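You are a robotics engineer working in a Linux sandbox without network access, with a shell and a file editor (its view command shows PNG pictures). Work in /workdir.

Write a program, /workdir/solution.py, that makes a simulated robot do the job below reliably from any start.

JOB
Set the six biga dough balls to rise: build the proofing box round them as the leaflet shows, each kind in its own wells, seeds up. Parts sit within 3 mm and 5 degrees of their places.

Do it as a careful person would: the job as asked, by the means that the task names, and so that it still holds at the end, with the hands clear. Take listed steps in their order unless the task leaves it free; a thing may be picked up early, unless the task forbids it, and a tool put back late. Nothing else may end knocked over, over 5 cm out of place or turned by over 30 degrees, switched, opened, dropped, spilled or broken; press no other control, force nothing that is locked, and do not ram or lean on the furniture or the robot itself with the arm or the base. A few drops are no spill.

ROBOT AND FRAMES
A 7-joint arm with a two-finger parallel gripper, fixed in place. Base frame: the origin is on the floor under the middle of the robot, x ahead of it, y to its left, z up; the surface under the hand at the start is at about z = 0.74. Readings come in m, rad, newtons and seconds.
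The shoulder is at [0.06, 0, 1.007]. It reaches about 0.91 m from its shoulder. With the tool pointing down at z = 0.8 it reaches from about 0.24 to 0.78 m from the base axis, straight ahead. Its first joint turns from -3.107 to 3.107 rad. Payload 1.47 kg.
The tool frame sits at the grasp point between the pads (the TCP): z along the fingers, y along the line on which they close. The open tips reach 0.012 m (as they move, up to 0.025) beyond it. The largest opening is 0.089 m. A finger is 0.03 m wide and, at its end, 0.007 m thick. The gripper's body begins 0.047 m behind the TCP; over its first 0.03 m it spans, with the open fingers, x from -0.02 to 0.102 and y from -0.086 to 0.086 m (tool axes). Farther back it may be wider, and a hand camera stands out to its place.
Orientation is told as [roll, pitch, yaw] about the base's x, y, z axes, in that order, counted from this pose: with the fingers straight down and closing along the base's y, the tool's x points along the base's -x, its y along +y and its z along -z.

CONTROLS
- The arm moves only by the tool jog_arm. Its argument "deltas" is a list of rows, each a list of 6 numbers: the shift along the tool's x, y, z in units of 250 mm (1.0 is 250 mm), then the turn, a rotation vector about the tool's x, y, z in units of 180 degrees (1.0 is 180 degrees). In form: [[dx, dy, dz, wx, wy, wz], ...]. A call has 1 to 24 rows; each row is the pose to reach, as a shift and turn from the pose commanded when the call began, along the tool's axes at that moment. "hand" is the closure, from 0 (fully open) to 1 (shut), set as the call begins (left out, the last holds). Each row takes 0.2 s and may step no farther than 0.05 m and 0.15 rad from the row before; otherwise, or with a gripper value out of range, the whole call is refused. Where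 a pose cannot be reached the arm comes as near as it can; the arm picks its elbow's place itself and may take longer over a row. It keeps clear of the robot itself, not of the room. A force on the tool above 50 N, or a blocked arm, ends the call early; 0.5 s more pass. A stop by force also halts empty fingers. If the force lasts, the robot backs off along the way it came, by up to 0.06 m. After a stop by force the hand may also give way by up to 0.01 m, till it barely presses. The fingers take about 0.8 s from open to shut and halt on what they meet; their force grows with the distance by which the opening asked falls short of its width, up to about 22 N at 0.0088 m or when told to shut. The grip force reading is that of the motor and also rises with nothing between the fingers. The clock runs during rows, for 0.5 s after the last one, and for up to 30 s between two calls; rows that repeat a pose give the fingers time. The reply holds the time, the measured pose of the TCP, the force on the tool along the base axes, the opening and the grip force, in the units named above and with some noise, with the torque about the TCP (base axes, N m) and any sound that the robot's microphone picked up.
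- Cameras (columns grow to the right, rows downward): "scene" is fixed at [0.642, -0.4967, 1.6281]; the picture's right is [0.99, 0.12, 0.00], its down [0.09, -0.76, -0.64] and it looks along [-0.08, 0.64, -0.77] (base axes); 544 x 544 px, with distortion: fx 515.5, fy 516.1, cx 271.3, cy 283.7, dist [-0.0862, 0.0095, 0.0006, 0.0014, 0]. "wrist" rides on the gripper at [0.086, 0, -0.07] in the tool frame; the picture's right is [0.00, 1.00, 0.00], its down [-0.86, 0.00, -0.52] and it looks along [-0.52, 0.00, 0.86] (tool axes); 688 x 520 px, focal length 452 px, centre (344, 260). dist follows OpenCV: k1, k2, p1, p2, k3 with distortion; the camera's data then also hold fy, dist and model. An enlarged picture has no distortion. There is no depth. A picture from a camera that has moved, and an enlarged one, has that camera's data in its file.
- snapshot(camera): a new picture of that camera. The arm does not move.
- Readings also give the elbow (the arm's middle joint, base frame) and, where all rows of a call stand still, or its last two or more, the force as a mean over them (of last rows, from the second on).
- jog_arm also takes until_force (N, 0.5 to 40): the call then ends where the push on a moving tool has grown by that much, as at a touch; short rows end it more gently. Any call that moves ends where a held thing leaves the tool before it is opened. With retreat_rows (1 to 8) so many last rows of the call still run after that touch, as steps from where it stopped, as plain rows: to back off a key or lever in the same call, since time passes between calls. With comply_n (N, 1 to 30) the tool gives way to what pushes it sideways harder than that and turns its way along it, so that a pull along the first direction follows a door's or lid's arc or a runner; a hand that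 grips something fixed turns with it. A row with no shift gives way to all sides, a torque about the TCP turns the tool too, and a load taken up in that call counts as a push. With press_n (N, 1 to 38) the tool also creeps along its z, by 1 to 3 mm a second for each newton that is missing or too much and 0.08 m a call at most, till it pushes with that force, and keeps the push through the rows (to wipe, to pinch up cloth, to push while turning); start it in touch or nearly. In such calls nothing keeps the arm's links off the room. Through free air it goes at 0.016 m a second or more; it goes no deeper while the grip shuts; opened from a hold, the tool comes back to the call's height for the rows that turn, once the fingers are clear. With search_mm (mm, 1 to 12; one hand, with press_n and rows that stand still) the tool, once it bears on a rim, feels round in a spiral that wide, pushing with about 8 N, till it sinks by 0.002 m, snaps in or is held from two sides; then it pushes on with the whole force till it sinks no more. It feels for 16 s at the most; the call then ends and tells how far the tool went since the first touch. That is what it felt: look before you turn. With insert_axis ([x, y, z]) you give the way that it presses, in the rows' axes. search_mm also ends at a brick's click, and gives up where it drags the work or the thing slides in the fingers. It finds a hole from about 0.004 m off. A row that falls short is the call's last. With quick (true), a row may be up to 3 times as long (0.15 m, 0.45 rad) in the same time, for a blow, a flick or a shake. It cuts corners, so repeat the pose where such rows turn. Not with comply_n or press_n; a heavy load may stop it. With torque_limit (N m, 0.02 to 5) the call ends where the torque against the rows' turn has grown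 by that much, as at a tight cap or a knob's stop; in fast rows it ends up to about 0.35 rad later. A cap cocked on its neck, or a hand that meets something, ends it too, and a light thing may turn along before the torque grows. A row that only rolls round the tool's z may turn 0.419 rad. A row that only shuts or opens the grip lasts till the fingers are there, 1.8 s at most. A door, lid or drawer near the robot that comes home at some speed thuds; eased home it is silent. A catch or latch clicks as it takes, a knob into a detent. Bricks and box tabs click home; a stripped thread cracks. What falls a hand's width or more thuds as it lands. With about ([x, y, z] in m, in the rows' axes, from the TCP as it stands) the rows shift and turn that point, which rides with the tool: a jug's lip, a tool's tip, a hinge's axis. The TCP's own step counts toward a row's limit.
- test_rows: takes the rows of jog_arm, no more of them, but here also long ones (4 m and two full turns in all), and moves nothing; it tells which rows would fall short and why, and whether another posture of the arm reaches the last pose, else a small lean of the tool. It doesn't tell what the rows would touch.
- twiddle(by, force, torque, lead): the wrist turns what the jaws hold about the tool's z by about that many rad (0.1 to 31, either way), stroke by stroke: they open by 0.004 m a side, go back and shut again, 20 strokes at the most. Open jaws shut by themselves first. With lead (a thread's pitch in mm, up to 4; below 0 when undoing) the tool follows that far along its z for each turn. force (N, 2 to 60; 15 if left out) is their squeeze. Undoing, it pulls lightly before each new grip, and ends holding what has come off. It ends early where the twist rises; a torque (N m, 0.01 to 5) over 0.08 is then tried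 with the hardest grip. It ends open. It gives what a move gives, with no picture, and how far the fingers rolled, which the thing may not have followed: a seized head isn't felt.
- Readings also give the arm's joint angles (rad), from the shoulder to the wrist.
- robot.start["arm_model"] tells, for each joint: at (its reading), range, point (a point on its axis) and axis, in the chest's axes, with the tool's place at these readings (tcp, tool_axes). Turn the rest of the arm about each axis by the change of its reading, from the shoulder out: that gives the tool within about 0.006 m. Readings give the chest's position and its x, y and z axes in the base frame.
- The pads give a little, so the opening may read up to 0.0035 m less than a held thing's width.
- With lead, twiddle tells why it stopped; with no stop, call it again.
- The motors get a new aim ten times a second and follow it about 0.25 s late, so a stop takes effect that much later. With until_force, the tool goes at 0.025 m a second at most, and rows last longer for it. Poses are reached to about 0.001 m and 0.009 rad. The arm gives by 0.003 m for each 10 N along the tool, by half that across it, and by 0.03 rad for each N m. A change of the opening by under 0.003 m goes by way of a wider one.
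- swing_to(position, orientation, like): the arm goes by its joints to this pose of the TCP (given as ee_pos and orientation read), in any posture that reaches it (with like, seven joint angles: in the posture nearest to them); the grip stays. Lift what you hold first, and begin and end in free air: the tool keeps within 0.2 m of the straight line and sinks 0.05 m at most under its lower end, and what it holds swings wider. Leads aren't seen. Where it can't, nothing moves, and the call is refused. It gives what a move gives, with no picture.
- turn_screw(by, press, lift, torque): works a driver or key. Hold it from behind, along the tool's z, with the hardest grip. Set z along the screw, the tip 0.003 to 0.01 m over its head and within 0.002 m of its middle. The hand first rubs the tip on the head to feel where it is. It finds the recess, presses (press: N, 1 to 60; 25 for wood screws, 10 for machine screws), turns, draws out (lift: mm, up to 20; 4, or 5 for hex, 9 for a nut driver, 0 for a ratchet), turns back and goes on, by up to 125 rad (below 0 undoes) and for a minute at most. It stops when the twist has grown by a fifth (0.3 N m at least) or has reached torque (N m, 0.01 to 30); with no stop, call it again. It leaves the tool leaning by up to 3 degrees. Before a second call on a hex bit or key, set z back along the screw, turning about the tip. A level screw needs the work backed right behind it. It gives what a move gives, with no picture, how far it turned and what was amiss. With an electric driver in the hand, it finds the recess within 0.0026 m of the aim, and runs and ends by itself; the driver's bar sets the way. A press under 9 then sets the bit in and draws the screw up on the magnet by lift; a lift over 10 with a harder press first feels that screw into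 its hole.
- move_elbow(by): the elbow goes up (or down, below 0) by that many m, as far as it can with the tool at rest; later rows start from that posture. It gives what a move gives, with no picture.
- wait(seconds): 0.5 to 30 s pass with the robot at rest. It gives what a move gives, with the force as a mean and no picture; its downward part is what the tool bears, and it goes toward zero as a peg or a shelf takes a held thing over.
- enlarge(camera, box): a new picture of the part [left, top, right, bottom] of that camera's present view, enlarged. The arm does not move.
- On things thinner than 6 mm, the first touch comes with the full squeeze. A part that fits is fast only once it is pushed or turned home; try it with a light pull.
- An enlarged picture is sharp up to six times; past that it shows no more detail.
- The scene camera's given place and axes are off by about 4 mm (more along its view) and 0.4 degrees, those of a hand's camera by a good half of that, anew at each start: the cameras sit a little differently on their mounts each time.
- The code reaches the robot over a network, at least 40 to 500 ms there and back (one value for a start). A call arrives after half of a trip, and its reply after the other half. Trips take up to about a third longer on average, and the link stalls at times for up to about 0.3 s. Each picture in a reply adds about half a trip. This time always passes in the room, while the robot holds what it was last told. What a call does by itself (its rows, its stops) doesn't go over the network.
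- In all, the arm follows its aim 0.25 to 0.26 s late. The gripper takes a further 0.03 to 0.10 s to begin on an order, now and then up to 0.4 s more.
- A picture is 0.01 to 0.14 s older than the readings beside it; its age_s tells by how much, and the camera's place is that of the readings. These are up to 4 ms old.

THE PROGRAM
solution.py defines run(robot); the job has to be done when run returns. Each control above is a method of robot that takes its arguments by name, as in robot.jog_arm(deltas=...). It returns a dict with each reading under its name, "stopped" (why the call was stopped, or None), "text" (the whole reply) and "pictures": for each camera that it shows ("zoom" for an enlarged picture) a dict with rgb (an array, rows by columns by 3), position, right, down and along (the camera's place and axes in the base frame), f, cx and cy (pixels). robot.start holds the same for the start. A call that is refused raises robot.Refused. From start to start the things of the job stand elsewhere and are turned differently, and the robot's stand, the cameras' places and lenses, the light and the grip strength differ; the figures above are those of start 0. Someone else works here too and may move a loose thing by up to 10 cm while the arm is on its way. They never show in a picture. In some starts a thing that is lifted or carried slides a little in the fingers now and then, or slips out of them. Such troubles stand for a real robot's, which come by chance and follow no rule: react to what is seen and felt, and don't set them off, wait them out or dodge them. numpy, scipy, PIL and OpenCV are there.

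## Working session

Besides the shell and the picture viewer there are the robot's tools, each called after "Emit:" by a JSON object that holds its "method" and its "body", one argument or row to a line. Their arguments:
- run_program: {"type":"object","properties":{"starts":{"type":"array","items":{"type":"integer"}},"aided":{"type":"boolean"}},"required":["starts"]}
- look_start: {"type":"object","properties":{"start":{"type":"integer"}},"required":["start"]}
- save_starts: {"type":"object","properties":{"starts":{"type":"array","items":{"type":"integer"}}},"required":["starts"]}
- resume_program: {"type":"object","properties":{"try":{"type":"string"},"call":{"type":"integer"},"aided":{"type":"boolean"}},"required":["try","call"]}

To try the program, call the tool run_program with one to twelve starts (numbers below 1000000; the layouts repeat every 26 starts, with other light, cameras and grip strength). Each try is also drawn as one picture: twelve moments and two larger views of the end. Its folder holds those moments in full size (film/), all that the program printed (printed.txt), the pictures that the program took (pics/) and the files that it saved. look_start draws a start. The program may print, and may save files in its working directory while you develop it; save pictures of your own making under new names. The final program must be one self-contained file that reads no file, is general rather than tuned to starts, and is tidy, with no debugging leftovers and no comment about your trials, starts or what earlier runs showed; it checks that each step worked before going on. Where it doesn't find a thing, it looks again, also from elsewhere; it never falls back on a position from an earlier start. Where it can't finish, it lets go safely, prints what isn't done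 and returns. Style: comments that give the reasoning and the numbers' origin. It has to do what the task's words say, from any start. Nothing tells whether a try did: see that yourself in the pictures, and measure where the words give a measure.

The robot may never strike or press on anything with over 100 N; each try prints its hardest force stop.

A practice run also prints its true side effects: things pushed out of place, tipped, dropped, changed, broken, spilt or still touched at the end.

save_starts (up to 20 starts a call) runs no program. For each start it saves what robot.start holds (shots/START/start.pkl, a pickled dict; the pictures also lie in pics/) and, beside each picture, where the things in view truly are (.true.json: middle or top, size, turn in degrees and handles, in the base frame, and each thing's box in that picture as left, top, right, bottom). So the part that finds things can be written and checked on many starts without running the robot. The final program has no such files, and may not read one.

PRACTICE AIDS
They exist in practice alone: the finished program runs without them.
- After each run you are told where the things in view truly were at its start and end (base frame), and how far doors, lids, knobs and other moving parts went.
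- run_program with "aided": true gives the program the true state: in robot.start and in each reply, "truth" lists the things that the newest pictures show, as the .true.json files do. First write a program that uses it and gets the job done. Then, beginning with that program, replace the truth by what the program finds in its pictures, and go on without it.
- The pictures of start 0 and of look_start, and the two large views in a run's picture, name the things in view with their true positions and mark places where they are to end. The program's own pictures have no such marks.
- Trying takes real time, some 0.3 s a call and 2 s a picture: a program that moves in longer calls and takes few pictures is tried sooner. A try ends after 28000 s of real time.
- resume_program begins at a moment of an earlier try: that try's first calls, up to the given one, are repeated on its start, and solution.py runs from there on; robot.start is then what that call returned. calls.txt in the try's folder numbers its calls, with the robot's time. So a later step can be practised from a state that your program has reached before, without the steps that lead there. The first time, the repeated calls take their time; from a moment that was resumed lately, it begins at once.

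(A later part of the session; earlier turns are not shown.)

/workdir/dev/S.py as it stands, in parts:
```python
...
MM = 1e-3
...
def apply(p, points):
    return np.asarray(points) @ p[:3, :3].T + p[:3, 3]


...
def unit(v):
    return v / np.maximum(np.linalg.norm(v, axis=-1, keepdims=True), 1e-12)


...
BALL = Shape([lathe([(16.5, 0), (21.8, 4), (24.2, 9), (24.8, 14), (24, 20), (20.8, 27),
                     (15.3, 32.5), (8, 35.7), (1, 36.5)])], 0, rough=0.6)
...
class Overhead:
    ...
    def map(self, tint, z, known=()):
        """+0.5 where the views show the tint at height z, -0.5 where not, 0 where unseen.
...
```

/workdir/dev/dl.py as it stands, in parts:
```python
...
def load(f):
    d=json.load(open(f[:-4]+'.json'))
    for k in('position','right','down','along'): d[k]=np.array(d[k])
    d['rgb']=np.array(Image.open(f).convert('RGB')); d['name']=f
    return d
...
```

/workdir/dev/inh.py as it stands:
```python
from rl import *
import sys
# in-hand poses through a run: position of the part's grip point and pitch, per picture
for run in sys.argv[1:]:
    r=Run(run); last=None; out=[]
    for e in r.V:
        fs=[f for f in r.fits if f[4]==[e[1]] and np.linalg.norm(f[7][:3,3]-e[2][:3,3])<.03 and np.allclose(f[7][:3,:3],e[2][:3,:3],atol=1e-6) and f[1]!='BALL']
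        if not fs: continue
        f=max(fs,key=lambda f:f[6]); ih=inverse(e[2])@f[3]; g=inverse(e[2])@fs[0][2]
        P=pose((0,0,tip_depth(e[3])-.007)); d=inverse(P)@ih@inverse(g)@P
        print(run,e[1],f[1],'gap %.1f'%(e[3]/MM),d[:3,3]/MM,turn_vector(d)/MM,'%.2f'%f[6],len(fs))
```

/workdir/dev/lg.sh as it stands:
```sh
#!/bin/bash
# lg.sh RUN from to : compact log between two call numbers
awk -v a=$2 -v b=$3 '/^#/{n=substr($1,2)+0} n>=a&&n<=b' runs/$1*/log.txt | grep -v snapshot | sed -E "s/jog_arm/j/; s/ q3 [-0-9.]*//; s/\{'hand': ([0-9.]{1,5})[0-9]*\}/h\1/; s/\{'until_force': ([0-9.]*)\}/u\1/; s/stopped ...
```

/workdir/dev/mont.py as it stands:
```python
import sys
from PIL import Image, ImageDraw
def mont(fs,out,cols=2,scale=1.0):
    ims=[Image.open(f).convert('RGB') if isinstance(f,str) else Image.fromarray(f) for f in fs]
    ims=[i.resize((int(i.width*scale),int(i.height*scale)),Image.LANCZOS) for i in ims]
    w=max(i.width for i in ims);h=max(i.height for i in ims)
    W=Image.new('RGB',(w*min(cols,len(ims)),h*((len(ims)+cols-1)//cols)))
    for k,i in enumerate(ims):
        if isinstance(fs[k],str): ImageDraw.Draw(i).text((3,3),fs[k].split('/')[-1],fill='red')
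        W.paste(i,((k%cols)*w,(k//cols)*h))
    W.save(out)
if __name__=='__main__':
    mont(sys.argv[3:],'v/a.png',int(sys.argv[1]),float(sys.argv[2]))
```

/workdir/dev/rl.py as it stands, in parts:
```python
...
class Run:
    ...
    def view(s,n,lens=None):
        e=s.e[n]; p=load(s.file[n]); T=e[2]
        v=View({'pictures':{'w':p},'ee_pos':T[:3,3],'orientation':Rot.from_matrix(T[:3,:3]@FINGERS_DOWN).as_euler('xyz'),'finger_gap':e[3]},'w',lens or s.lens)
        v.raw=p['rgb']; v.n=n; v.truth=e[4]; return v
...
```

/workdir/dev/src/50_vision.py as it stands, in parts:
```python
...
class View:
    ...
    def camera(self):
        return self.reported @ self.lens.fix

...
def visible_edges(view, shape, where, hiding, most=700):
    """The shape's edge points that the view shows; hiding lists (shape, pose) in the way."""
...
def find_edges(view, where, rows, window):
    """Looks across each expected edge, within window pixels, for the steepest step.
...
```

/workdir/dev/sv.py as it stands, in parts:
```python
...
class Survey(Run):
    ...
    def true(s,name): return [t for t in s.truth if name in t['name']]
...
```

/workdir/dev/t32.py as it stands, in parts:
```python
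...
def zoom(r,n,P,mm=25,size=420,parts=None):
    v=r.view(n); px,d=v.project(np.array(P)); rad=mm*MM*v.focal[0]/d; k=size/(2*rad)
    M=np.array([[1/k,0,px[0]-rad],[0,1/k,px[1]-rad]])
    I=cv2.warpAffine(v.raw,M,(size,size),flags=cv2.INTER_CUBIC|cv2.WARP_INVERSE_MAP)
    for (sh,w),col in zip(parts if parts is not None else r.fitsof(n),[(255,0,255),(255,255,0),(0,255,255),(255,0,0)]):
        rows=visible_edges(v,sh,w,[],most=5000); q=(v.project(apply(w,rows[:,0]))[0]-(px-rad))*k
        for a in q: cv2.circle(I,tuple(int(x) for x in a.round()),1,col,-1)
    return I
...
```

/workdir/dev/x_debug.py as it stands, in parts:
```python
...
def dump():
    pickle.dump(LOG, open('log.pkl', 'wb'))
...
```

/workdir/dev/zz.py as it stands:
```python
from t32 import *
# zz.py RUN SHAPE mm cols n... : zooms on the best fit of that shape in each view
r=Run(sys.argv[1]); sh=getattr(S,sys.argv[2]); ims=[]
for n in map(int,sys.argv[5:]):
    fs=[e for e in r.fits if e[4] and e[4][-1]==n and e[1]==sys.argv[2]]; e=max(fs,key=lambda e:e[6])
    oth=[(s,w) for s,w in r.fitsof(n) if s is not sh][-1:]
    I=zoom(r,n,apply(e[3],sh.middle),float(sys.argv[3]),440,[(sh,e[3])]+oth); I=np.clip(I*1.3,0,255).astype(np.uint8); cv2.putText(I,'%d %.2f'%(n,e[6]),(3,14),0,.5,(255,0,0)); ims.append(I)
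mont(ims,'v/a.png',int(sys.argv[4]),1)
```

```bash
cd /workdir; ls -l --time-style=full-iso runs/025_start5*/log.txt runs/025_start52/pics/* | awk '{print $7,$9}' | sed -n '1,8p;$p'; cat dev/t32.py | head -30; dev/lg.sh 025_start54 140 152 | cut -c1-130; python3 dev/zz.py 025_start54 BALL 80 3 145 147 153 157 165 170
```

```text
00:30:34.397377011 runs/025_start52/log.txt
00:00:00.000000000 runs/025_start52/pics/000_scene.json
00:00:00.000000000 runs/025_start52/pics/000_scene.png
00:00:00.000000000 runs/025_start52/pics/000_wrist.json
00:00:00.000000000 runs/025_start52/pics/000_wrist.png
00:00:00.000000000 runs/025_start52/pics/002_wrist.json
00:00:00.000000000 runs/025_start52/pics/002_wrist.png
00:00:00.000000000 runs/025_start52/pics/005_wrist.json
00:56:40.354754676 runs/025_start58/log.txt
from rl import *
import sys
def zoom(r,n,P,mm=25,size=420,parts=None):
    v=r.view(n); px,d=v.project(np.array(P)); rad=mm*MM*v.focal[0]/d; k=size/(2*rad)
    M=np.array([[1/k,0,px[0]-rad],[0,1/k,px[1]-rad]])
    I=cv2.warpAffine(v.raw,M,(size,size),flags=cv2.INTER_CUBIC|cv2.WARP_INVERSE_MAP)
    for (sh,w),col in zip(parts if parts is not None else r.fitsof(n),[(255,0,255),(255,255,0),(0,255,255),(255,0,0)]):
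        rows=visible_edges(v,sh,w,[],most=5000); q=(v.project(apply(w,rows[:,0]))[0]-(px-rad))*k
        for a in q: cv2.circle(I,tuple(int(x) for x in a.round()),1,col,-1)
    return I
if __name__=='__main__':
    r=Run('020_start26'); ims=[]
    for n in (35,38,r.V[-1][1]):
        w=[w for s,w in r.fitsof(n) if s is LONG_PANE][0]; v=r.view(n)
        s=np.sign((v.eye-w[:3,3])@w[:3,0]+.03*((v.tool[:3,0])@w[:3,0]))
        s=np.sign(v.tool[:3,0]@w[:3,0])
        ims+= [zoom(r,n,apply(w,(s*.108,0,.098))),zoom(r,n,apply(w,(-s*.108,0,.0)))]
    mont(ims[::2]+ims[1::2],'v/a.png',3,1)
#140 287.7 j 1 h0.932 [533.,109.,815.] F [-0.8,0.6,0.4] [-0.01,0.,0.03] gap 5.1/0N 
#141 289.3 j 5  [535.,110.,854.6] F [0.4,-0.1,0.] [-0.02,0.,0.] gap 5.1/0N 
#142 290.6 j 3  [536.2,108.,898.2] F [0.2,-0.7,1.2] [-0.02,-0.01,-0.01] gap 5.1/0N 
  fit BASE [143.] d [1.26,-0.15,0.] [0.,0.,0.04] sup 0.95 0.99 at [463.2,110.22,740.22] -90.02
  fit PAN [143.] d [-0.55,0.02,0.] [-0.46,-0.8,-3.5] sup 0.89 0.83 at [463.22,110.77,780.22] -90.22
check [-0.55,0.02,-0.] 0.2003 0.05301
===== 4 floured dough ball after call 143
#144 295.9 j 1 h0.346 [536.3,108.,898.1] F [-0.1,0.2,-0.2] [0.05,0.,-0.03] gap 58.2/0N 
#145 301.3 swing_to 0  [608.8,-388.5,894.8] F [0.8,0.2,-0.3] [0.03,0.02,0.] gap 58.2/0N 
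  search BALL [146.] d [-0.5,0.5,1.] sup 0.82 0.82 at [608.,-388.5,742.5]
#147 305.6 j 6 u4 [608.7,-388.4,818.7] F [0.3,-0.1,0.3] [0.01,0.03,0.01] gap 58.2/0N 
  search BALL [146.,148.] d [0.,0.,-0.5] sup 0.81 0.81 at [608.,-388.5,742.]
#149 308.9 j 11 u4 [608.3,-388.3,778.8] F [-0.2,-0.1,0.2] [-0.02,0.01,-0.02] gap 58.2/0N 
#150 310.1 j 1 h0.527 [608.3,-388.3,779.] F [-0.4,-0.5,1.] [0.04,0.03,-0.02] gap 46.8/10N 
#151 311.8 j 5  [608.1,-388.3,807.4] F [0.1,0.6,-0.6] [0.,-0.01,0.] gap 46.8/10N 
#152 313.9 j 7  [608.9,-388.2,910.3] F [0.2,-0.4,-1.3] [0.01,-0.01,-0.01] gap 46.8/10N Traceback (most recent call last):
  File "/workdir/dev/zz.py", line 5, in <module>
    fs=[e for e in r.fits if e[4] and e[4][-1]==n and e[1]==sys.argv[2]]; e=max(fs,key=lambda e:e[6])
                                                                            ~~~^^^^^^^^^^^^^^^^^^^^^^
ValueError: max() iterable argument is empty
```

View /workdir/v/a.png

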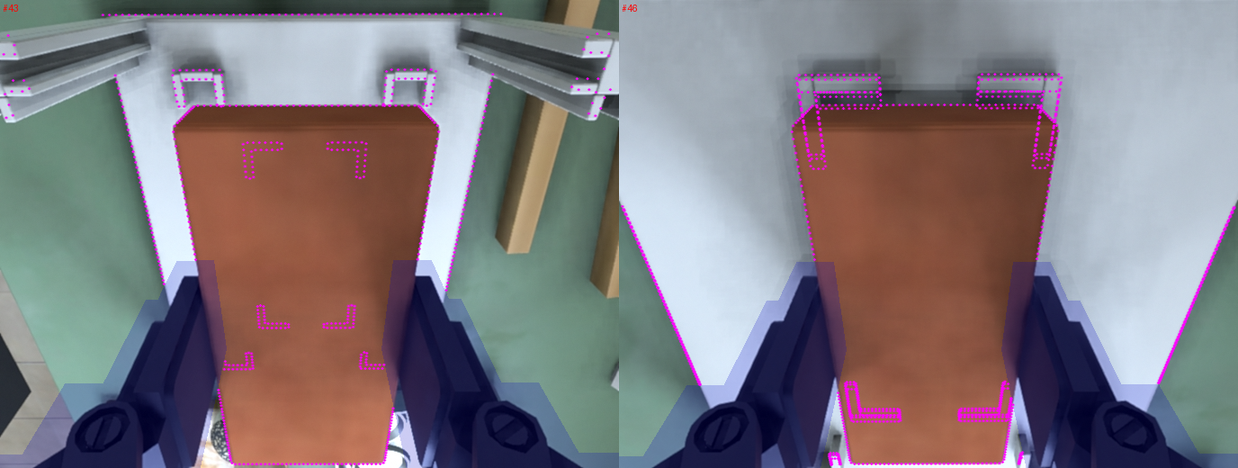

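```bash
cd /workdir; ls -l --time-style=full-iso runs/025_start*/log.txt | awk '{print $7,$9}'; python3 dev/zz.py 025_start54 BALL 45 3 146 148 153 157 165 170
```

```text
00:30:34.397377011 runs/025_start52/log.txt
01:01:15.718714078 runs/025_start53/log.txt
01:01:59.149441967 runs/025_start54/log.txt
00:56:58.433431603 runs/025_start56/log.txt
00:56:40.354754676 runs/025_start58/log.txt
01:00:48.822300073 runs/025_start60/log.txt
```

View /workdir/v/a.png

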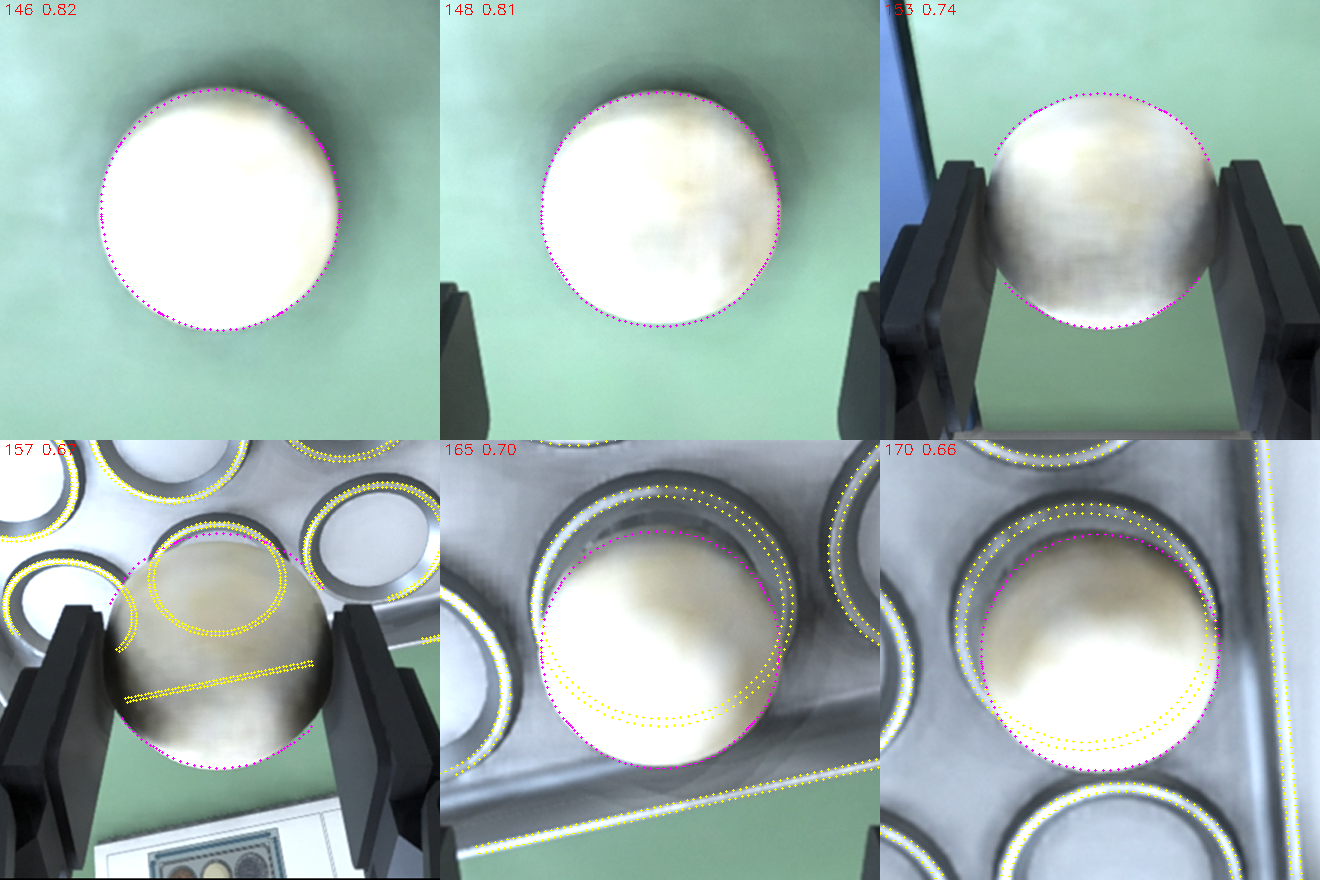

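```bash
cd /workdir; python3 - <<'E'
import json,glob,collections
c=collections.Counter()
for f in sorted(glob.glob('shots/*/pics/000_scene.true.json')):
    for t in json.load(open(f)):
        if 'ball' in t['name']: c[(t['name'],tuple(t['size']))]+=1
for k,v in sorted(c.items())[:40]: print(k,v)
print(t, len(c))
f=sorted(glob.glob('shots/*/pics/000_scene.true.json'))[0]; print([t for t in json.load(open(f)) if 'ball' in t['name']][:2])
E
grep -h "search BALL" runs/025_start*/log.txt | grep -E "\[[0-9]+\.,[0-9]+\.\] d" | awk '{print $NF}' | sed -E 's/.*,([0-9.]*)\]/\1/' | sort -n | tr '\n' ' '
```

```text
737. 737. 737. 737. 737. 737. 737. 737. 737. 737. 737. 737. 737. 737. 737. 737. 737. 737. 737. 737. 737. 737. 737. 737. 737. 737. 737. 737. 737. 737. 737. 737. 737. 737. 737. 737.5 738. 738. 738. 738. 738. 738.5 738.5 739. 739. 739. 739. 739.5 739.5 739.5 739.5 740. 740. 740. 740. 740. 740. 740. 740. 740.5 740.5 740.5 740.5 740.5 740.5 740.5 741. 741. 741. 741. 741. 741. 741. 741. 741. 741. 741. 741. 741. 741.5 741.5 741.5 742. 742. 742. 742. 742. 742. 742. 742. 742. 742. 742.5 742.5 742.5 742.5 742.5 742.5 742.5 742.5 742.5 742.5 743. 743. 743. 743. 743. 743. 743. 743. 743. 743. 743.5 743.5 744. 744. 744. 744. 744.5 744.5 744.5 744.5 745. 745. 745. 745. 745.5 745.5 746. 746. 746. 746.5 746.5 746.5 746.5 747. 747. 747. 747. 747. 747. 747. 747.5 747.5 748. 748. 748. 748. 748. 748. 748. 748.5 748.5 748.5 748.5 749. 749. 749. 749. 749. 749. 749. 749. 749. 749.5 749.5 749.5 749.5 750. 750. 750. 750. 750. 750.5 751. 751. 751. 751. 751. 751.5 752. 752. 752. 752. 752.5 752.5 752.5 752.5 753. 753. 753. 753. 753. 753. 753.5 753.5 753.5 754. 754. 754. 754. 754.5 754.5 754.5 754.5 755. 755. 755. 755. 755. 755. 755. 755. 755. 777.8 777.8 778.37 778.37 779.31 779.31 784.89 784.89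 784.89 784.89 785.26 785.26 785.3 785.3 785.3 785.31 785.31 785.31 785.31 785.42 785.46 785.46 785.46 785.49 785.49 785.49 785.51 785.51 785.51 785.64 785.64 785.64 785.64 785.64 785.64 786.17 786.17 787.3 788.4 789.17 789.17 804.9 805.63 Traceback (most recent call last):
  File "<stdin>", line 5, in <module>
TypeError: string indices must be integers, not 'str'
```

```bash
cd /workdir; f=$(ls shots/*/pics/000_scene.true.json | head -1); head -c 700 $f; python3 - <<'E'
import json,glob,collections
c=collections.Counter()
for f in sorted(glob.glob('shots/*/pics/000_scene.true.json')):
    d=json.load(open(f)); d=d.get('things') or [v for v in d.values() if isinstance(v,list)][0]
    for t in d:
        if 'ball' in t['name']: c[(t['name'],tuple(t['size']),t['centre'][2])]+=1
print()
for k,v in sorted(c.items())[:40]: print(k,v)
print(len(c))
E
cat dev/dl.py | head -40
```

```text
{"time_s": 0.0, "things": [{"name": "proofing box base", "centre": [0.426, 0.299, 0.799], "size": [0.246, 0.186, 0.118], "yaw": -45.0, "tilt": 0, "foot_top_z": [0.74, 0.858], "box": [146, 178, 279, 310]}, {"name": "terracotta warming tile", "centre": [0.277, 0.217, 0.748], "size": [0.12, 0.054, 0.017], "yaw": 157.0, "tilt": 0, "foot_top_z": [0.74, 0.757], "box": [114, 257, 171, 297]}, {"name": "roll pan", "centre": [0.682, 0.154, 0.752], "size": [0.204, 0.144, 0.024], "yaw": -42.0, "tilt": 0, "foot_top_z": [0.74, 0.764], "box": [265, 270, 380, 367]}, {"name": "wooden rail", "centre": [0.472, 0.438, 0.75], "size": [0.192, 0.014, 0.02], "yaw": 139.0, "tilt": 0, "foot_top_z": [0.74, 0.76], "box
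('flax seed dough ball', (0.048, 0.048, 0.036), 0.758) 28
('flax seed dough ball', (0.048, 0.048, 0.036), 0.762) 1
('flax seed dough ball', (0.048, 0.048, 0.036), 0.763) 3
('flax seed dough ball', (0.048, 0.048, 0.036), 0.764) 3
('flax seed dough ball', (0.048, 0.048, 0.036), 0.77) 17
('floured dough ball', (0.048, 0.048, 0.036), 0.758) 26
('floured dough ball', (0.048, 0.048, 0.036), 0.763) 4
('floured dough ball', (0.048, 0.048, 0.036), 0.764) 2
('floured dough ball', (0.048, 0.048, 0.036), 0.77) 19
('poppy seed dough ball', (0.048, 0.048, 0.036), 0.758) 19
('poppy seed dough ball', (0.048, 0.048, 0.036), 0.76) 1
('poppy seed dough ball', (0.048, 0.048, 0.036), 0.763) 4
('poppy seed dough ball', (0.048, 0.048, 0.036), 0.77) 28
13
import numpy as np, json, cv2, glob, pickle
from PIL import Image, ImageDraw
from scipy.spatial.transform import Rotation as Rot
def load(f):
    d=json.load(open(f[:-4]+'.json'))
    for k in('position','right','down','along'): d[k]=np.array(d[k])
    d['rgb']=np.array(Image.open(f).convert('RGB')); d['name']=f
    return d
def Rz(a): return Rot.from_euler('z',a).as_matrix()
def proj(p,P):
    d=np.asarray(P)-p['position']; z=d@p['along']
    return np.stack([p['cx']+p['f']*(d@p['right'])/z,p['cy']+p['f']*(d@p['down'])/z],-1)
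def rect(p,o,ex,ey,xr,yr,res,grid=10):
    xs=np.arange(xr[0],xr[1],res);ys=np.arange(yr[1],yr[0],-res)
    X,Y=np.meshgrid(xs,ys); P=np.array(o)+X[...,None]*1e-3*np.array(ex)+Y[...,None]*1e-3*np.array(ey)
    uv=(proj(p,P)-0.5).astype(np.float32)
    im=Image.fromarray(cv2.remap(p['rgb'],uv[...,0],uv[...,1],cv2.INTER_CUBIC)); d=ImageDraw.Draw(im,'RGBA')
    for x in range(int(np.ceil(xr[0]/grid))*grid,int(xr[1]),grid):
        u=(x-xr[0])/res; d.line([u,0,u,im.height],fill=(255,0,0,70)); d.text((u+1,0),str(x),fill='yellow')
    for y in range(int(np.ceil(yr[0]/grid))*grid,int(yr[1]),grid):
        v=(yr[1]-y)/res; d.line([0,v,im.width,v],fill=(255,0,0,70)); d.text((0,v),str(y),fill='yellow')
    return np.array(im)
import S
from mont import mont
MOUNT=None
def view(f,lens,gap=0.0888):
    p=load(f) if isinstance(f,str) else f
    C=S.pose(p['position'],Rot.from_matrix(np.c_[p['right'],p['down'],p['along']]).as_matrix())
    M=S.pose([0.0853,-0.0002,-0.0707],Rot.from_matrix(np.c_[[-0.0016,1,-0.0005],[-0.8562,-0.0016,-0.5166],[-0.5166,-0.0005,0.8562]]).as_matrix())
    T=C@S.inverse(M)
    r={'pictures':{'w':p},'ee_pos':T[:3,3],'orientation':Rot.from_matrix(T[:3,:3]@S.FINGERS_DOWN).as_euler('xyz'),'finger_gap':gap}
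    v=S.View(r,'w',lens); v.raw=p['rgb']; v.name=p.get('name'); return v
def draw(v,items,scale=1,crop=None,hiding=()):
    im=np.clip(getattr(v,'raw',v.rgb),0,255).astype(np.uint8).copy()
    im[v.free==0]=(im[v.free==0]*.8).astype(np.uint8)+np.array([0,0,40],np.uint8)
    im=cv2.resize(im,None,fx=scale,fy=scale,interpolation=cv2.INTER_CUBIC)
    allp=[]
    for sh,w in items:
        rows=S.visible_edges(v,sh,w,hiding)
        if not len(rows): continue
```

```bash
cd /workdir; awk '/===== 6/{f=1} f' runs/025_start54/log.txt | grep -E "search BALL|TROUBLE|=====|^left|^check" | awk '!s[$0]++' | head -30 | cut -c1-100; awk '/===== 6/{f=1} f' runs/025_start56/log.txt | grep -E "search BALL|TROUBLE|=====|^left|^check" | awk '!s[$0]++' | head -22 | cut -c1-100
```

```text
===== 6 poppy seed dough ball after call 276
  search BALL [279.] d [-0.5,0.5,4.] sup 0.83 0.83 at [301.,-188.5,755.5]
  search BALL [279.,281.] d [0.5,0.,-1.] sup 0.83 0.83 at [301.5,-188.5,754.5]
  search BALL [286.] d [0.,0.51,-1.5] sup 0.76 0.76 at [301.8,-188.29,872.]
  search BALL [286.] d [-0.01,0.49,2.5] sup 0.76 0.76 at [301.79,-188.31,872.]
  search BALL [286.] d [-0.01,0.47,6.5] sup 0.76 0.76 at [301.79,-188.33,872.]
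  search BALL [286.] d [6.99,0.,6.01] sup 0.72 0.72 at [308.79,-188.8,867.51]
  search BALL [289.] d [0.,2.,1.] sup 0.65 0.65 at [496.18,98.12,875.2]
  search BALL [289.] d [-0.01,2.01,5.] sup 0.65 0.65 at [496.16,98.12,875.2]
  search BALL [289.] d [0.47,0.01,7.] sup 0.61 0.61 at [496.65,96.13,873.2]
  search BALL [289.] d [0.52,-2.01,-6.49] sup 0.49 0.49 at [496.69,94.1,855.71]
left 2.737
  search BALL [299.] d [0.,-4.5,0.] sup 0.57 0.57 at [496.35,41.95,783.26]
check [4.5,0.03,-0.] 0 1.243e-05
  search BALL [302.,304.] d [0.37,-3.38,2.25] sup 0.55 0.60 at [496.35,43.57,785.51]
check [3.11,0.03,2.25] 0 6.824e-05
TROUBLE the poppy seed dough ball lies 3.8 mm off
  search BALL [307.] d [-0.5,1.,0.] sup 0.52 0.52 at [495.85,44.57,785.51]
  search BALL [307.,309.] d [0.,0.,0.] sup 0.52 0.53 at [495.85,44.57,785.51]
  search BALL [315.] d [1.78,1.49,1.36] sup 0.67 0.67 at [497.33,46.86,874.27]
  search BALL [315.] d [1.61,1.49,4.89] sup 0.67 0.67 at [497.16,46.85,873.81]
  search BALL [315.] d [2.11,-0.02,7.54] sup 0.66 0.66 at [497.66,45.34,872.45]
  search BALL [315.] d [3.59,0.5,-5.42] sup 0.46 0.46 at [499.14,45.86,855.49]
  search BALL [317.] d [0.58,-1.,-0.4] sup 0.61 0.61 at [497.66,96.16,872.89]
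  search BALL [317.] d [0.14,-0.01,4.61] sup 0.61 0.61 at [497.22,97.15,873.9]
  search BALL [317.] d [0.65,-1.52,7.25] sup 0.60 0.60 at [497.73,95.64,872.54]
  search BALL [317.] d [-3.27,1.49,6.51] sup 0.47 0.47 at [493.81,98.65,867.8]
left 3.746
  search BALL [327.] d [2.,-5.,0.] sup 0.45 0.45 at [498.21,41.25,783.26]
  search BALL [327.] d [0.,0.,0.] sup 0.45 0.45 at [498.21,41.25,783.26]
===== 6 poppy seed dough ball after call 223
  search BALL [226.] d [-2.5,-0.5,2.] sup 0.80 0.80 at [747.5,-82.5,745.]
  search BALL [226.,228.] d [0.5,0.,-2.] sup 0.81 0.83 at [748.,-82.5,743.]
  search BALL [233.] d [0.,0.,-0.5] sup 0.76 0.76 at [747.3,-81.8,873.7]
  search BALL [233.] d [-0.01,-0.01,3.5] sup 0.76 0.76 at [747.29,-81.81,873.7]
  search BALL [233.] d [0.95,0.24,7.] sup 0.76 0.76 at [748.25,-81.56,873.2]
  search BALL [233.] d [3.97,0.55,7.01] sup 0.63 0.63 at [751.27,-81.25,869.21]
  search BALL [236.] d [0.33,-2.04,-0.49] sup 0.68 0.68 at [585.82,297.49,873.11]
  search BALL [236.] d [0.33,-2.02,3.51] sup 0.68 0.68 at [585.82,297.51,873.11]
  search BALL [236.] d [-0.12,-1.47,7.01] sup 0.70 0.70 at [585.36,298.06,872.61]
  search BALL [236.] d [-3.65,-1.67,7.01] sup 0.56 0.56 at [581.83,297.85,868.61]
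left 1.859
  search BALL [247.] d [-0.5,1.5,0.] sup 0.47 0.47 at [534.28,304.84,783.55]
  search BALL [247.] d [-1.,1.,0.] sup 0.46 0.46 at [533.78,304.34,783.55]
  search BALL [247.] d [6.5,-2.5,0.] sup 0.43 0.43 at [540.28,301.84,783.55]
  search BALL [250.,252.] d [-0.38,1.5,3.75] sup 0.49 0.47 at [534.41,304.73,787.3]
  search BALL [252.] d [0.,0.,0.] sup 0.39 0.42 at [534.79,303.23,783.55]
TROUBLE the poppy seed dough ball is not where it was
  search BALL [262.,264.,266.,268.] d [-0.5,0.,8.] sup 0.72 0.70 at [662.,55.5,754.]
  search BALL [264.,266.,268.] d [-0.5,-0.5,-5.] sup 0.79 0.83 at [754.,339.,741.]
  search BALL [262.,266.,268.] d [0.,0.,9.] sup 0.66 0.65 at [562.,41.,755.]
  search BALL [270.,272.] d [-11.,-1.,-5.5] sup 0.27 0.48 at [-83.,595.,740.5]
```

```bash
cd /workdir; cat > dev/zb.py <<'E'
from t32 import *
# zb.py RUN:n ... : zooms on the best ball fit, outline drawn sparsely
ims=[]; R={}
for a in sys.argv[1:]:
    run,ns=a.split(':'); r=R.setdefault(run,Run(run))
    for n in map(int,ns.split(',')):
        fs=[e for e in r.fits if e[4] and e[4][-1]==n and e[1]=='BALL']; e=max(fs,key=lambda e:e[6])
        I=zoom(r,n,apply(e[3],BALL.middle),38,330,[(BALL,e[3])]); cv2.putText(I,'%s %d %.2f'%(run[-2:],n,e[6]),(3,14),0,.5,(255,0,0)); ims.append(I)
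mont(ims,'v/a.png',4,1)
E
python3 dev/zb.py 025_start54:281,286,289,299,304,317 025_start56:228,233,236,247,250,252 2>&1 | tail -3; python3 dev/zb.py 025_start54:281,286,289,299,304,317 025_start56:228,233,236,247,252
```

```text
    fs=[e for e in r.fits if e[4] and e[4][-1]==n and e[1]=='BALL']; e=max(fs,key=lambda e:e[6])
                                                                       ~~~^^^^^^^^^^^^^^^^^^^^^^
ValueError: max() iterable argument is empty
```

View /workdir/v/a.png

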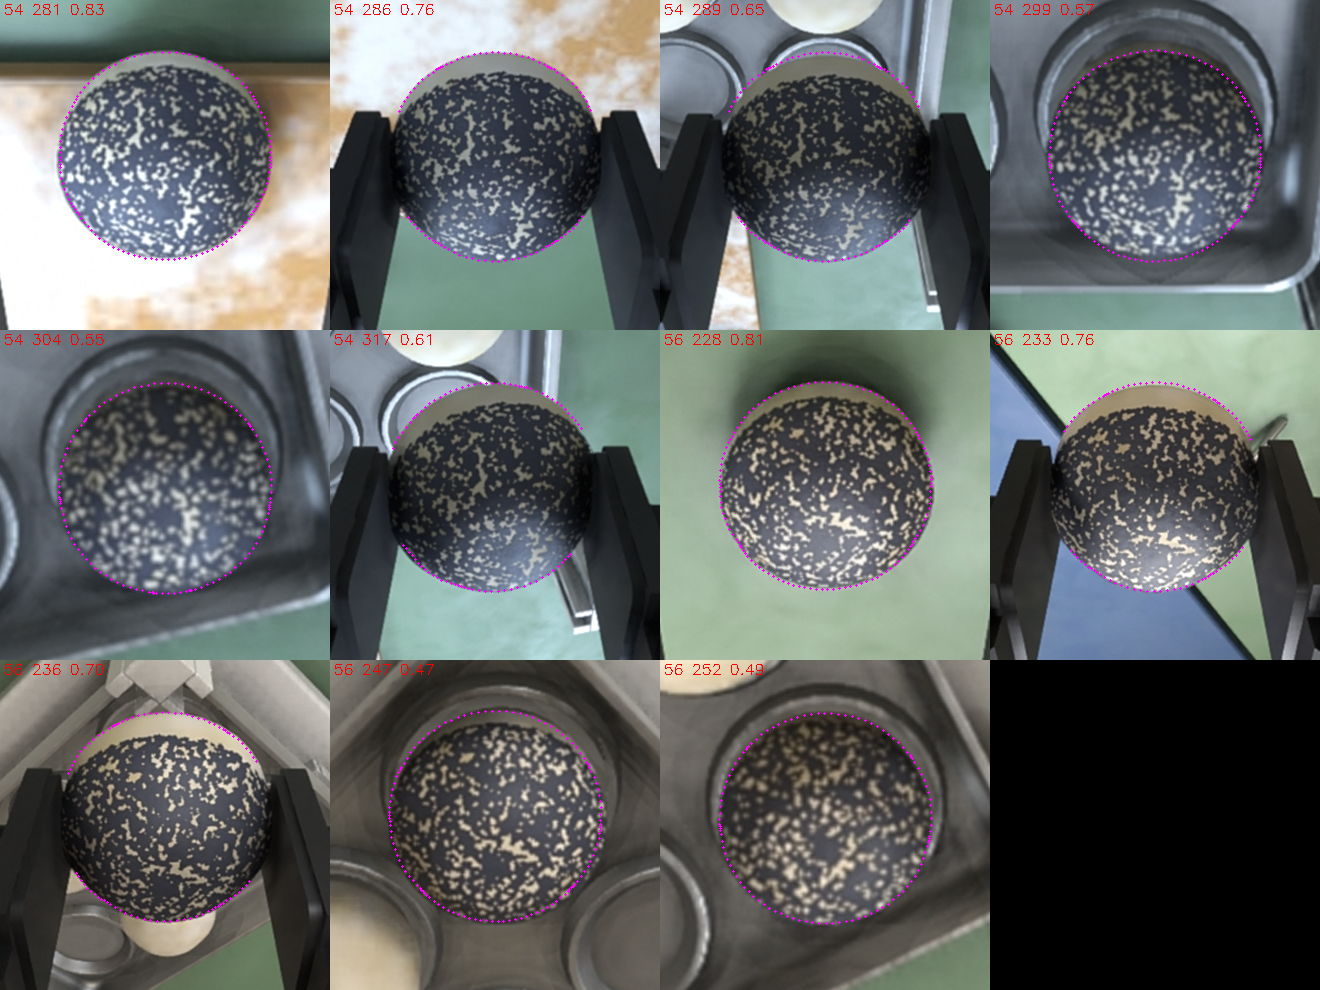

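```bash
cd /workdir; for s in 52 53; do awk '/===== 4/{f=1} f' runs/025_start$s/log.txt | grep -E "search BALL|TROUBLE|=====|^left|^check|hand'" | awk -F' sup' '{k=substr($0,1,22)} !s[k]++' | head -22 | cut -c1-110; done
```

```text
===== 4 floured dough ball after call 149
#150 347.3 jog_arm 1 {'hand': 0.34684684684684686} [479.8,350.6,898.9] F [0.1,0.2,-0.4] [0.02,0.,0.02] gap 57.
  search BALL [152.] d [-1.,-0.5,0.5] sup 0.83 0.83 at [636.5,-137.5,742.]
  search BALL [152.,154.] d [0.5,0.5,-1.5] sup 0.81 0.80 at [637.,-137.,740.5]
#156 360.5 jog_arm 1 {'hand': 0.527027027027027} [637.4,-136.2,776.7] F [0.1,-0.2,0.1] [0.02,-0.03,0.] gap 47.
  search BALL [159.] d [-0.61,0.35,0.5] sup 0.76 0.76 at [635.92,-137.44,874.5]
  search BALL [161.] d [-0.19,0.67,-2.] sup 0.57 0.57 at [426.93,280.39,871.3]
left 0.5332
#167 383.1 jog_arm 1 {'hand': 0.4144144144144144} [452.2,323.7,820.8] F [0.2,0.2,0.] [0.,-0.01,0.01] gap 51.6/
  search BALL [170.] d [1.5,1.5,0.] sup 0.67 0.67 at [452.81,323.73,782.67]
check [0.01,2.12,0.] 0 1.479e-06
===== 5 floured dough ball after call 170
#171 391.6 jog_arm 1 {'hand': 0.34684684684684686} [451.8,323.3,896.3] F [-0.2,0.3,0.8] [0.,0.02,0.01] gap 57.
  search BALL [173.] d [-0.5,0.,1.] sup 0.78 0.78 at [426.5,54.,753.5]
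  search BALL [173.,175.] d [-0.5,0.,0.5] sup 0.73 0.69 at [426.,54.,754.]
#177 403.8 jog_arm 1 {'hand': 0.527027027027027} [426.,54.3,790.2] F [0.3,1.,-0.1] [-0.04,0.,0.01] gap 46.9/17
TROUBLE a move ended early (stopped in row 5: the held thing left the tool; the commanded pose is now the meas
#180 409.9 jog_arm 1 {'hand': 0.0} [426.,53.3,897.2] F [0.,-0.5,-0.2] [0.,0.,0.05] gap 88.9/0N q3 0.03 
  search BALL [182.,184.] d [-1.,0.,0.] sup 0.74 0.70 at [419.,44.,746.]
#185 424.9 jog_arm 1 {'hand': 0.34684684684684686} [435.2,125.,1049.1] F [1.5,0.3,-0.4] [-0.03,0.01,0.01] gap 
  search BALL [187.] d [-1.,0.,3.] sup 0.84 0.84 at [418.,44.,749.]
  search BALL [187.,189.] d [0.,0.,0.] sup 0.81 0.79 at [418.,44.,749.]
===== 4 floured dough ball after call 131
#132 284.5 jog_arm 1 {'hand': 0.34684684684684686} [399.7,-44.8,898.6] F [-0.1,0.,0.] [0.02,0.,0.] gap 57.4/0N
  search BALL [134.] d [-1.,0.,2.] sup 0.83 0.83 at [467.5,-519.,743.5]
  search BALL [134.,136.] d [0.5,0.5,-1.5] sup 0.82 0.82 at [468.,-518.5,742.]
#138 296.4 jog_arm 1 {'hand': 0.527027027027027} [468.6,-518.9,778.3] F [0.6,0.2,-0.2] [0.01,-0.01,0.03] gap 4
  search BALL [141.] d [0.,-0.5,-0.5] sup 0.74 0.74 at [468.5,-518.4,872.7]
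  search BALL [144.] d [-1.92,0.55,-0.5] sup 0.67 0.67 at [486.94,-57.06,872.5]
left 1.871
#151 322.4 jog_arm 1 {'hand': 0.4144144144144144} [442.2,-45.2,822.2] F [-0.3,0.2,0.] [0.02,-0.02,-0.01] gap 5
  search BALL [154.] d [-0.5,0.,0.] sup 0.65 0.65 at [439.78,-44.71,783.13]
check [-0.,0.5,0.] 0 1.644e-05
===== 5 floured dough ball after call 154
#155 330.6 jog_arm 1 {'hand': 0.34684684684684686} [441.3,-45.3,896.1] F [0.1,-0.2,-0.2] [-0.03,0.03,-0.01] ga
  search BALL [157.] d [0.5,0.,-1.5] sup 0.80 0.80 at [298.,-201.5,746.5]
  search BALL [157.,159.] d [0.,0.,1.] sup 0.77 0.74 at [298.,-201.5,747.5]
#161 343.9 jog_arm 1 {'hand': 0.527027027027027} [297.8,-201.5,783.9] F [-0.1,-0.3,-1.] [0.04,-0.04,0.01] gap 
#162 344.8 jog_arm 1 {'hand': 0.5495495495495495} [297.7,-201.4,783.8] F [0.4,1.1,0.5] [-0.01,0.,0.] gap 45.5/
  search BALL [165.] d [-1.5,-1.5,2.] sup 0.66 0.66 at [296.9,-202.5,875.7]
  search BALL [168.] d [-0.69,-0.17,-0.] sup 0.57 0.57 at [548.36,-70.07,873.1]
left 10.33
left 10.83
TROUBLE the floured dough ball does not go in
```

```bash
cd /workdir; sed -i 's/fs=\[e for e in r.fits if e\[4\] and e\[4\]\[-1\]==n and e\[1\]==.BALL.\]; e=max(fs,key=lambda e:e\[6\])/fs=[e for e in r.fits if e[4] and e[4][-1]==n and e[1]=="BALL"] or [[e for e in r.fits if e[1]=="BALL" and e[4][-1]<n][-1]]; e=max(fs,key=lambda e:e[6])/' dev/zb.py; grep -E "search BALL|TROUBLE|^left|hand'" runs/025_start52/log.txt | awk -F' sup' '{k=substr($0,1,22)} !s[k]++' | sed -n '/187/,$p' | head -16 | cut -c1-100; python3 dev/zb.py 025_start52:175,184,187,189 025_start53:157,159,165,168
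```

```text
  search BALL [187.] d [-1.,0.,3.] sup 0.84 0.84 at [418.,44.,749.]
  search BALL [187.,189.] d [0.,0.,0.] sup 0.81 0.79 at [418.,44.,749.]
#191 440.2 jog_arm 1 {'hand': 0.527027027027027} [417.3,43.7,784.9] F [0.1,0.6,-0.2] [0.04,-0.01,0.]
  search BALL [194.] d [-1.74,-1.,2.] sup 0.71 0.71 at [416.16,42.7,874.1]
  search BALL [198.] d [-0.,0.,0.5] sup 0.52 0.52 at [356.84,262.62,873.]
TROUBLE the hand touched something on its way
  search BALL [203.,205.,211.,215.] d [0.5,0.,7.] sup 0.72 0.00 at [536.,110.,753.]
  search BALL [213.,215.] d [0.,0.,-6.] sup 0.68 0.67 at [825.,194.5,740.]
  search BALL [203.,213.] d [1.,0.,6.5] sup 0.70 0.72 at [563.,-38.5,752.5]
  search BALL [217.] d [-0.13,0.48,0.] sup 0.52 0.52 at [357.47,263.24,873.21]
left 12.07
left 11.08
left 11.28
TROUBLE the floured dough ball does not go in
  search BALL [241.] d [-1.44,-0.38,1.01] sup 0.53 0.53 at [356.12,262.9,875.61]
left 12.09
```

View /workdir/v/a.png

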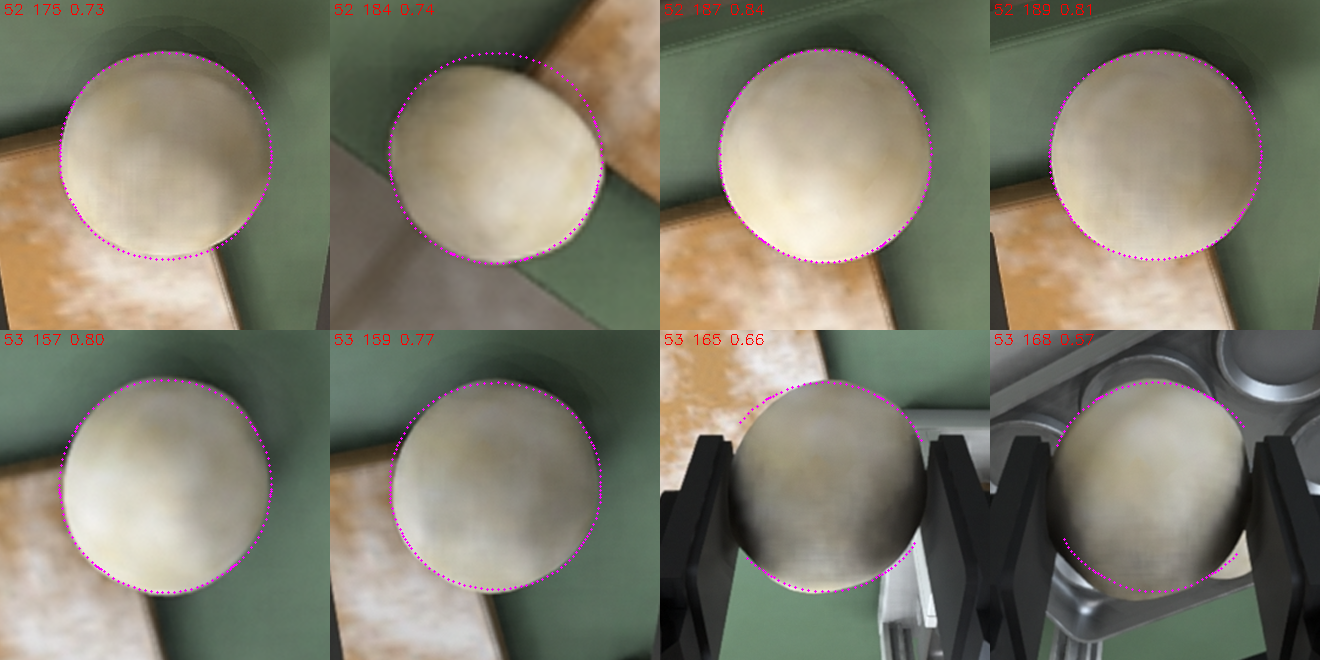

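```bash
cd /workdir; cat > dev/t40.py <<'E'
from t32 import *
import matplotlib; matplotlib.use('Agg'); import matplotlib.pyplot as plt
from scipy.optimize import least_squares
def truth(start):
    for s in glob.glob('shots/*'):
        if int(s.split('/')[1])%26==start%26:
            return json.load(open(s+'/pics/000_scene.true.json'))['things']
data=[]
for d in sorted(glob.glob('runs/025_*')):
    r=Run(d); T=[t for t in truth(int(d.split('start')[1])) if 'ball' in t['name'] and t['tilt']<2]
    for t in T:
        c=np.array(t['centre'])-(0,0,.018); obs=[]
        for e in r.fits:
            if e[1]=='BALL' and len(e[4])<=2 and np.linalg.norm(e[3][:3,3]-c)<.006 and e[6]>.7:
                v=r.view(e[4][-1])
                if np.linalg.norm(v.eye-c)>.3: continue
                rows=visible_edges(v,BALL,e[3],[],most=200); sc=v.focal[0]/np.linalg.norm(v.eye-c)
                px,nm,st=find_edges(v,e[3],rows,max(2,1.5*MM*sc))
                ray=lambda p: np.c_[(p-v.centre)/v.focal,np.ones(len(p))]@v.camera[:3,:3].T
                n=unit(np.cross(ray(px),ray(px+nm[:,::-1]*(1,-1)))); n*=np.sign(np.sum(n*(v.eye-c-(0,0,.015)),1))[:,None]
                obs.append((n[st>5],v.eye))
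        if obs: data.append((d[-2:],t['name'],c,obs)); print(d[-2:],t['name'],c,len(obs))
pickle.dump(data,open('/tmp/balls.pkl','wb'))
E
python3 dev/t40.py 2>&1 | tail -22
```

```text
Traceback (most recent call last):
  File "/workdir/dev/t40.py", line 2, in <module>
    import matplotlib; matplotlib.use('Agg'); import matplotlib.pyplot as plt
    ^^^^^^^^^^^^^^^^^
ModuleNotFoundError: No module named 'matplotlib'
```

```bash
cd /workdir; sed -i '/matplotlib/d' dev/t40.py; python3 dev/t40.py 2>&1 | tail -22; cat > dev/t41.py <<'E'
import pickle,numpy as np,sys
sys.path.insert(0,'dev')
from S import *
np.set_printoptions(suppress=True,linewidth=200,precision=1)
data=pickle.load(open('/tmp/balls.pkl','rb')); C=BALL.solids[0].corners
bins=np.arange(-40,41,10)
print(bins)
for s,name,c,obs in data:
    n=np.vstack([o[0] for o in obs]); h=np.concatenate([o[0]@(o[1]-c) for o in obs])-(n@C.T).max(1)
    el=np.degrees(np.arcsin(n[:,2]))
    A=np.c_[n,np.ones(len(n))]; w=np.ones(len(n))
    for _ in range(8):
        x=np.linalg.lstsq(A[:,[0,1,3]]*w[:,None],h*w,rcond=None)[0]; e=h-A[:,[0,1,3]]@x; w=1/np.sqrt(1+(e/.0004)**2)
    e=h-n[:,:2]@x[:2]
    print(s,name[:6],'xy',x[:2]/MM,'r %.2f'%(x[2]/MM),np.array([np.median(e[abs(el-b)<5])/MM if (abs(el-b)<5).sum()>3 else np.nan for b in bins]),'rms %.2f'%(np.median(abs(e-x[2]))/MM))
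E
python3 dev/t41.py
```

```text
52 floured dough ball [0.43 0.05 0.75] 2
52 floured dough ball [ 0.64 -0.14  0.74] 2
53 floured dough ball [ 0.47 -0.52  0.74] 2
53 poppy seed dough ball [ 0.35 -0.38  0.75] 2
53 poppy seed dough ball [ 0.37 -0.52  0.74] 2
54 floured dough ball [ 0.61 -0.39  0.74] 2
54 poppy seed dough ball [ 0.3  -0.19  0.75] 2
56 floured dough ball [0.35 0.18 0.74] 2
56 floured dough ball [0.43 0.14 0.74] 2
56 poppy seed dough ball [ 0.75 -0.08  0.74] 2
56 poppy seed dough ball [0.66 0.06 0.75] 2
58 floured dough ball [ 0.51 -0.02  0.75] 2
58 floured dough ball [ 0.79 -0.09  0.74] 2
58 poppy seed dough ball [ 0.63 -0.11  0.75] 2
58 poppy seed dough ball [0.58 0.06 0.75] 2
60 floured dough ball [0.45 0.08 0.74] 2
60 floured dough ball [0.53 0.05 0.75] 2
60 poppy seed dough ball [ 0.68 -0.18  0.74] 2
[-40 -30 -20 -10   0  10  20  30  40]
52 floure xy [0.8 0.4] r 0.28 [ nan  nan  0.3  0.3 -0.   0.3  0.6  0.2 -0.2] rms 0.12
52 floure xy [ 1.1 -0.1] r 0.26 [ nan  nan  0.3  0.3 -0.1  0.3  0.5  0.2 -0.1] rms 0.14
53 floure xy [-0.1  0.2] r 0.30 [ nan  nan  0.4  0.4 -0.   0.2  0.5  0.3  0. ] rms 0.19
53 poppy  xy [ 0.  -0.6] r 0.51 [ nan  nan  0.7 -0.2  0.3  0.7  0.7  0.4  0.4] rms 0.25
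53 poppy  xy [0.1 0.2] r 0.51 [nan nan 0.4 0.5 0.2 0.8 0.6 0.5 0.4] rms 0.27
54 floure xy [0.8 0.4] r 0.32 [ nan  nan  0.3  0.4  0.   0.3  0.5  0.3 -0.1] rms 0.19
54 poppy  xy [1.  0.3] r 0.55 [nan nan 0.6 0.3 0.2 0.8 0.7 0.5 0.2] rms 0.23
56 floure xy [ 0.7 -0.2] r 0.39 [ nan  nan  0.4  0.4 -0.   0.4  0.6  0.4 -0. ] rms 0.18
56 floure xy [ 0.5 -1. ] r 0.33 [nan nan 0.1 0.4 0.1 0.4 0.4 0.3 0.2] rms 0.20
56 poppy  xy [ 0.7 -0.8] r 0.57 [nan nan 0.6 0.5 0.2 0.7 0.9 0.5 0.2] rms 0.23
56 poppy  xy [1.3 0.3] r 0.40 [ nan  nan  0.5 -0.   0.2  0.4  0.7  0.4  0.3] rms 0.25
58 floure xy [-0.8 -0.2] r 0.32 [nan nan 0.3 0.3 0.  0.4 0.5 0.3 0. ] rms 0.14
58 floure xy [-1.6 -0.6] r 0.35 [nan nan nan 0.3 0.3 0.3 0.7 0.5 nan] rms 0.15
58 poppy  xy [ 0.1 -0.1] r 0.41 [ nan  nan  0.5 -0.5  0.2  0.7  0.7  0.2  0. ] rms 0.32
58 poppy  xy [-0.8 -0.2] r 0.51 [nan nan 0.6 0.4 0.1 0.7 0.9 0.6 0.2] rms 0.27
60 floure xy [-0.2  0.7] r 0.26 [-0.5  0.3  0.4  0.1 -0.1  0.3  0.6  0.2  0.1] rms 0.20
60 floure xy [0.7 0.4] r 0.28 [ nan  nan  0.4  0.3  0.   0.3  0.5  0.3 -0.3] rms 0.17
60 poppy  xy [0.4 0.7] r 0.40 [ nan  nan  0.5  0.4 -0.   0.2  0.7  0.5  0.2] rms 0.23
```

```bash
cd /workdir; cat >> dev/t41.py <<'E'
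from scipy.optimize import least_squares
for kind in ('flou','popp'):
    N=[];H=[]
    for s,name,c,obs in data:
        if not name.startswith(kind): continue
        n=np.vstack([o[0] for o in obs]); h=np.concatenate([o[0]@(o[1]-c) for o in obs]); N.append(n);H.append(h/MM)
    def res(p):
        a,zc,bt,bb=p[:4]
        return np.concatenate([h-n[:,:2]@p[4+2*k:6+2*k]-n[:,2]*zc-np.sqrt(a*a*(1-n[:,2]**2)+np.where(n[:,2]>0,bt,bb)**2*n[:,2]**2) for k,(n,h) in enumerate(zip(N,H))]+[p[4:]*.3])
    r=least_squares(res,np.r_[25,14,22,14,np.zeros(2*len(N))],loss='cauchy',f_scale=.3); e=res(r.x)[:-2*len(N)]; el=np.degrees(np.arcsin(np.vstack(N)[:,2]))
    print(kind,np.round(r.x[:4],2).tolist(),np.array([np.median(e[abs(el-b)<5])*10 for b in bins[2:]]),np.median(abs(e)))
E
python3 dev/t41.py | tail -2; for r in 025_start5{2,3,4,6,8} 025_start60 024_start5{2,4,6,8}; do python3 dev/inh.py $r; done | python3 -c "
import sys,re
for l in sys.stdin:
    v=[float(x) for x in re.findall(r'-?\d+\.?\d*',l[l.index('['):])]
    if max(map(abs,v[:3]))>2 or (max(map(abs,v[3:6]))>25 and 'PAN' not in l): print(l.strip())"
```

```text
flou [24.77, 16.15, 21.28, 25.36] [ 0.4  1.  -2.2 -1.1  1.1  0.7 -1.8] 0.14759379900412206
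popp [24.69, 18.98, 18.08, 30.71] [ 0.4  0.4 -1.9 -0.4  0.4  0.1 -0.4] 0.18911394273520088
025_start52 138 PAN gap 3.1 [-0.27 -0.7   2.01] [12.62  3.19 -0.47] 0.73 5
025_start53 65 RAIL gap 13.8 [-0.64  1.19  2.22] [-0.88 36.91  0.75] 0.93 5
025_start54 129 PAN gap 3.1 [-0.52  2.27  0.17] [-21.43  -0.21  -1.15] 0.83 5
024_start52 163 PAN gap 3.2 [-0.54 -0.38  5.08] [-56.09  -3.85   0.9 ] 0.83 5
024_start54 110 RAIL gap 14.7 [ 0.45  0.2  -4.66] [-0.52 16.38 -0.81] 0.85 5
024_start58 142 PAN gap 3.8 [-2.82 -0.65  4.54] [77.31 -7.7   1.11] 0.82 5
```

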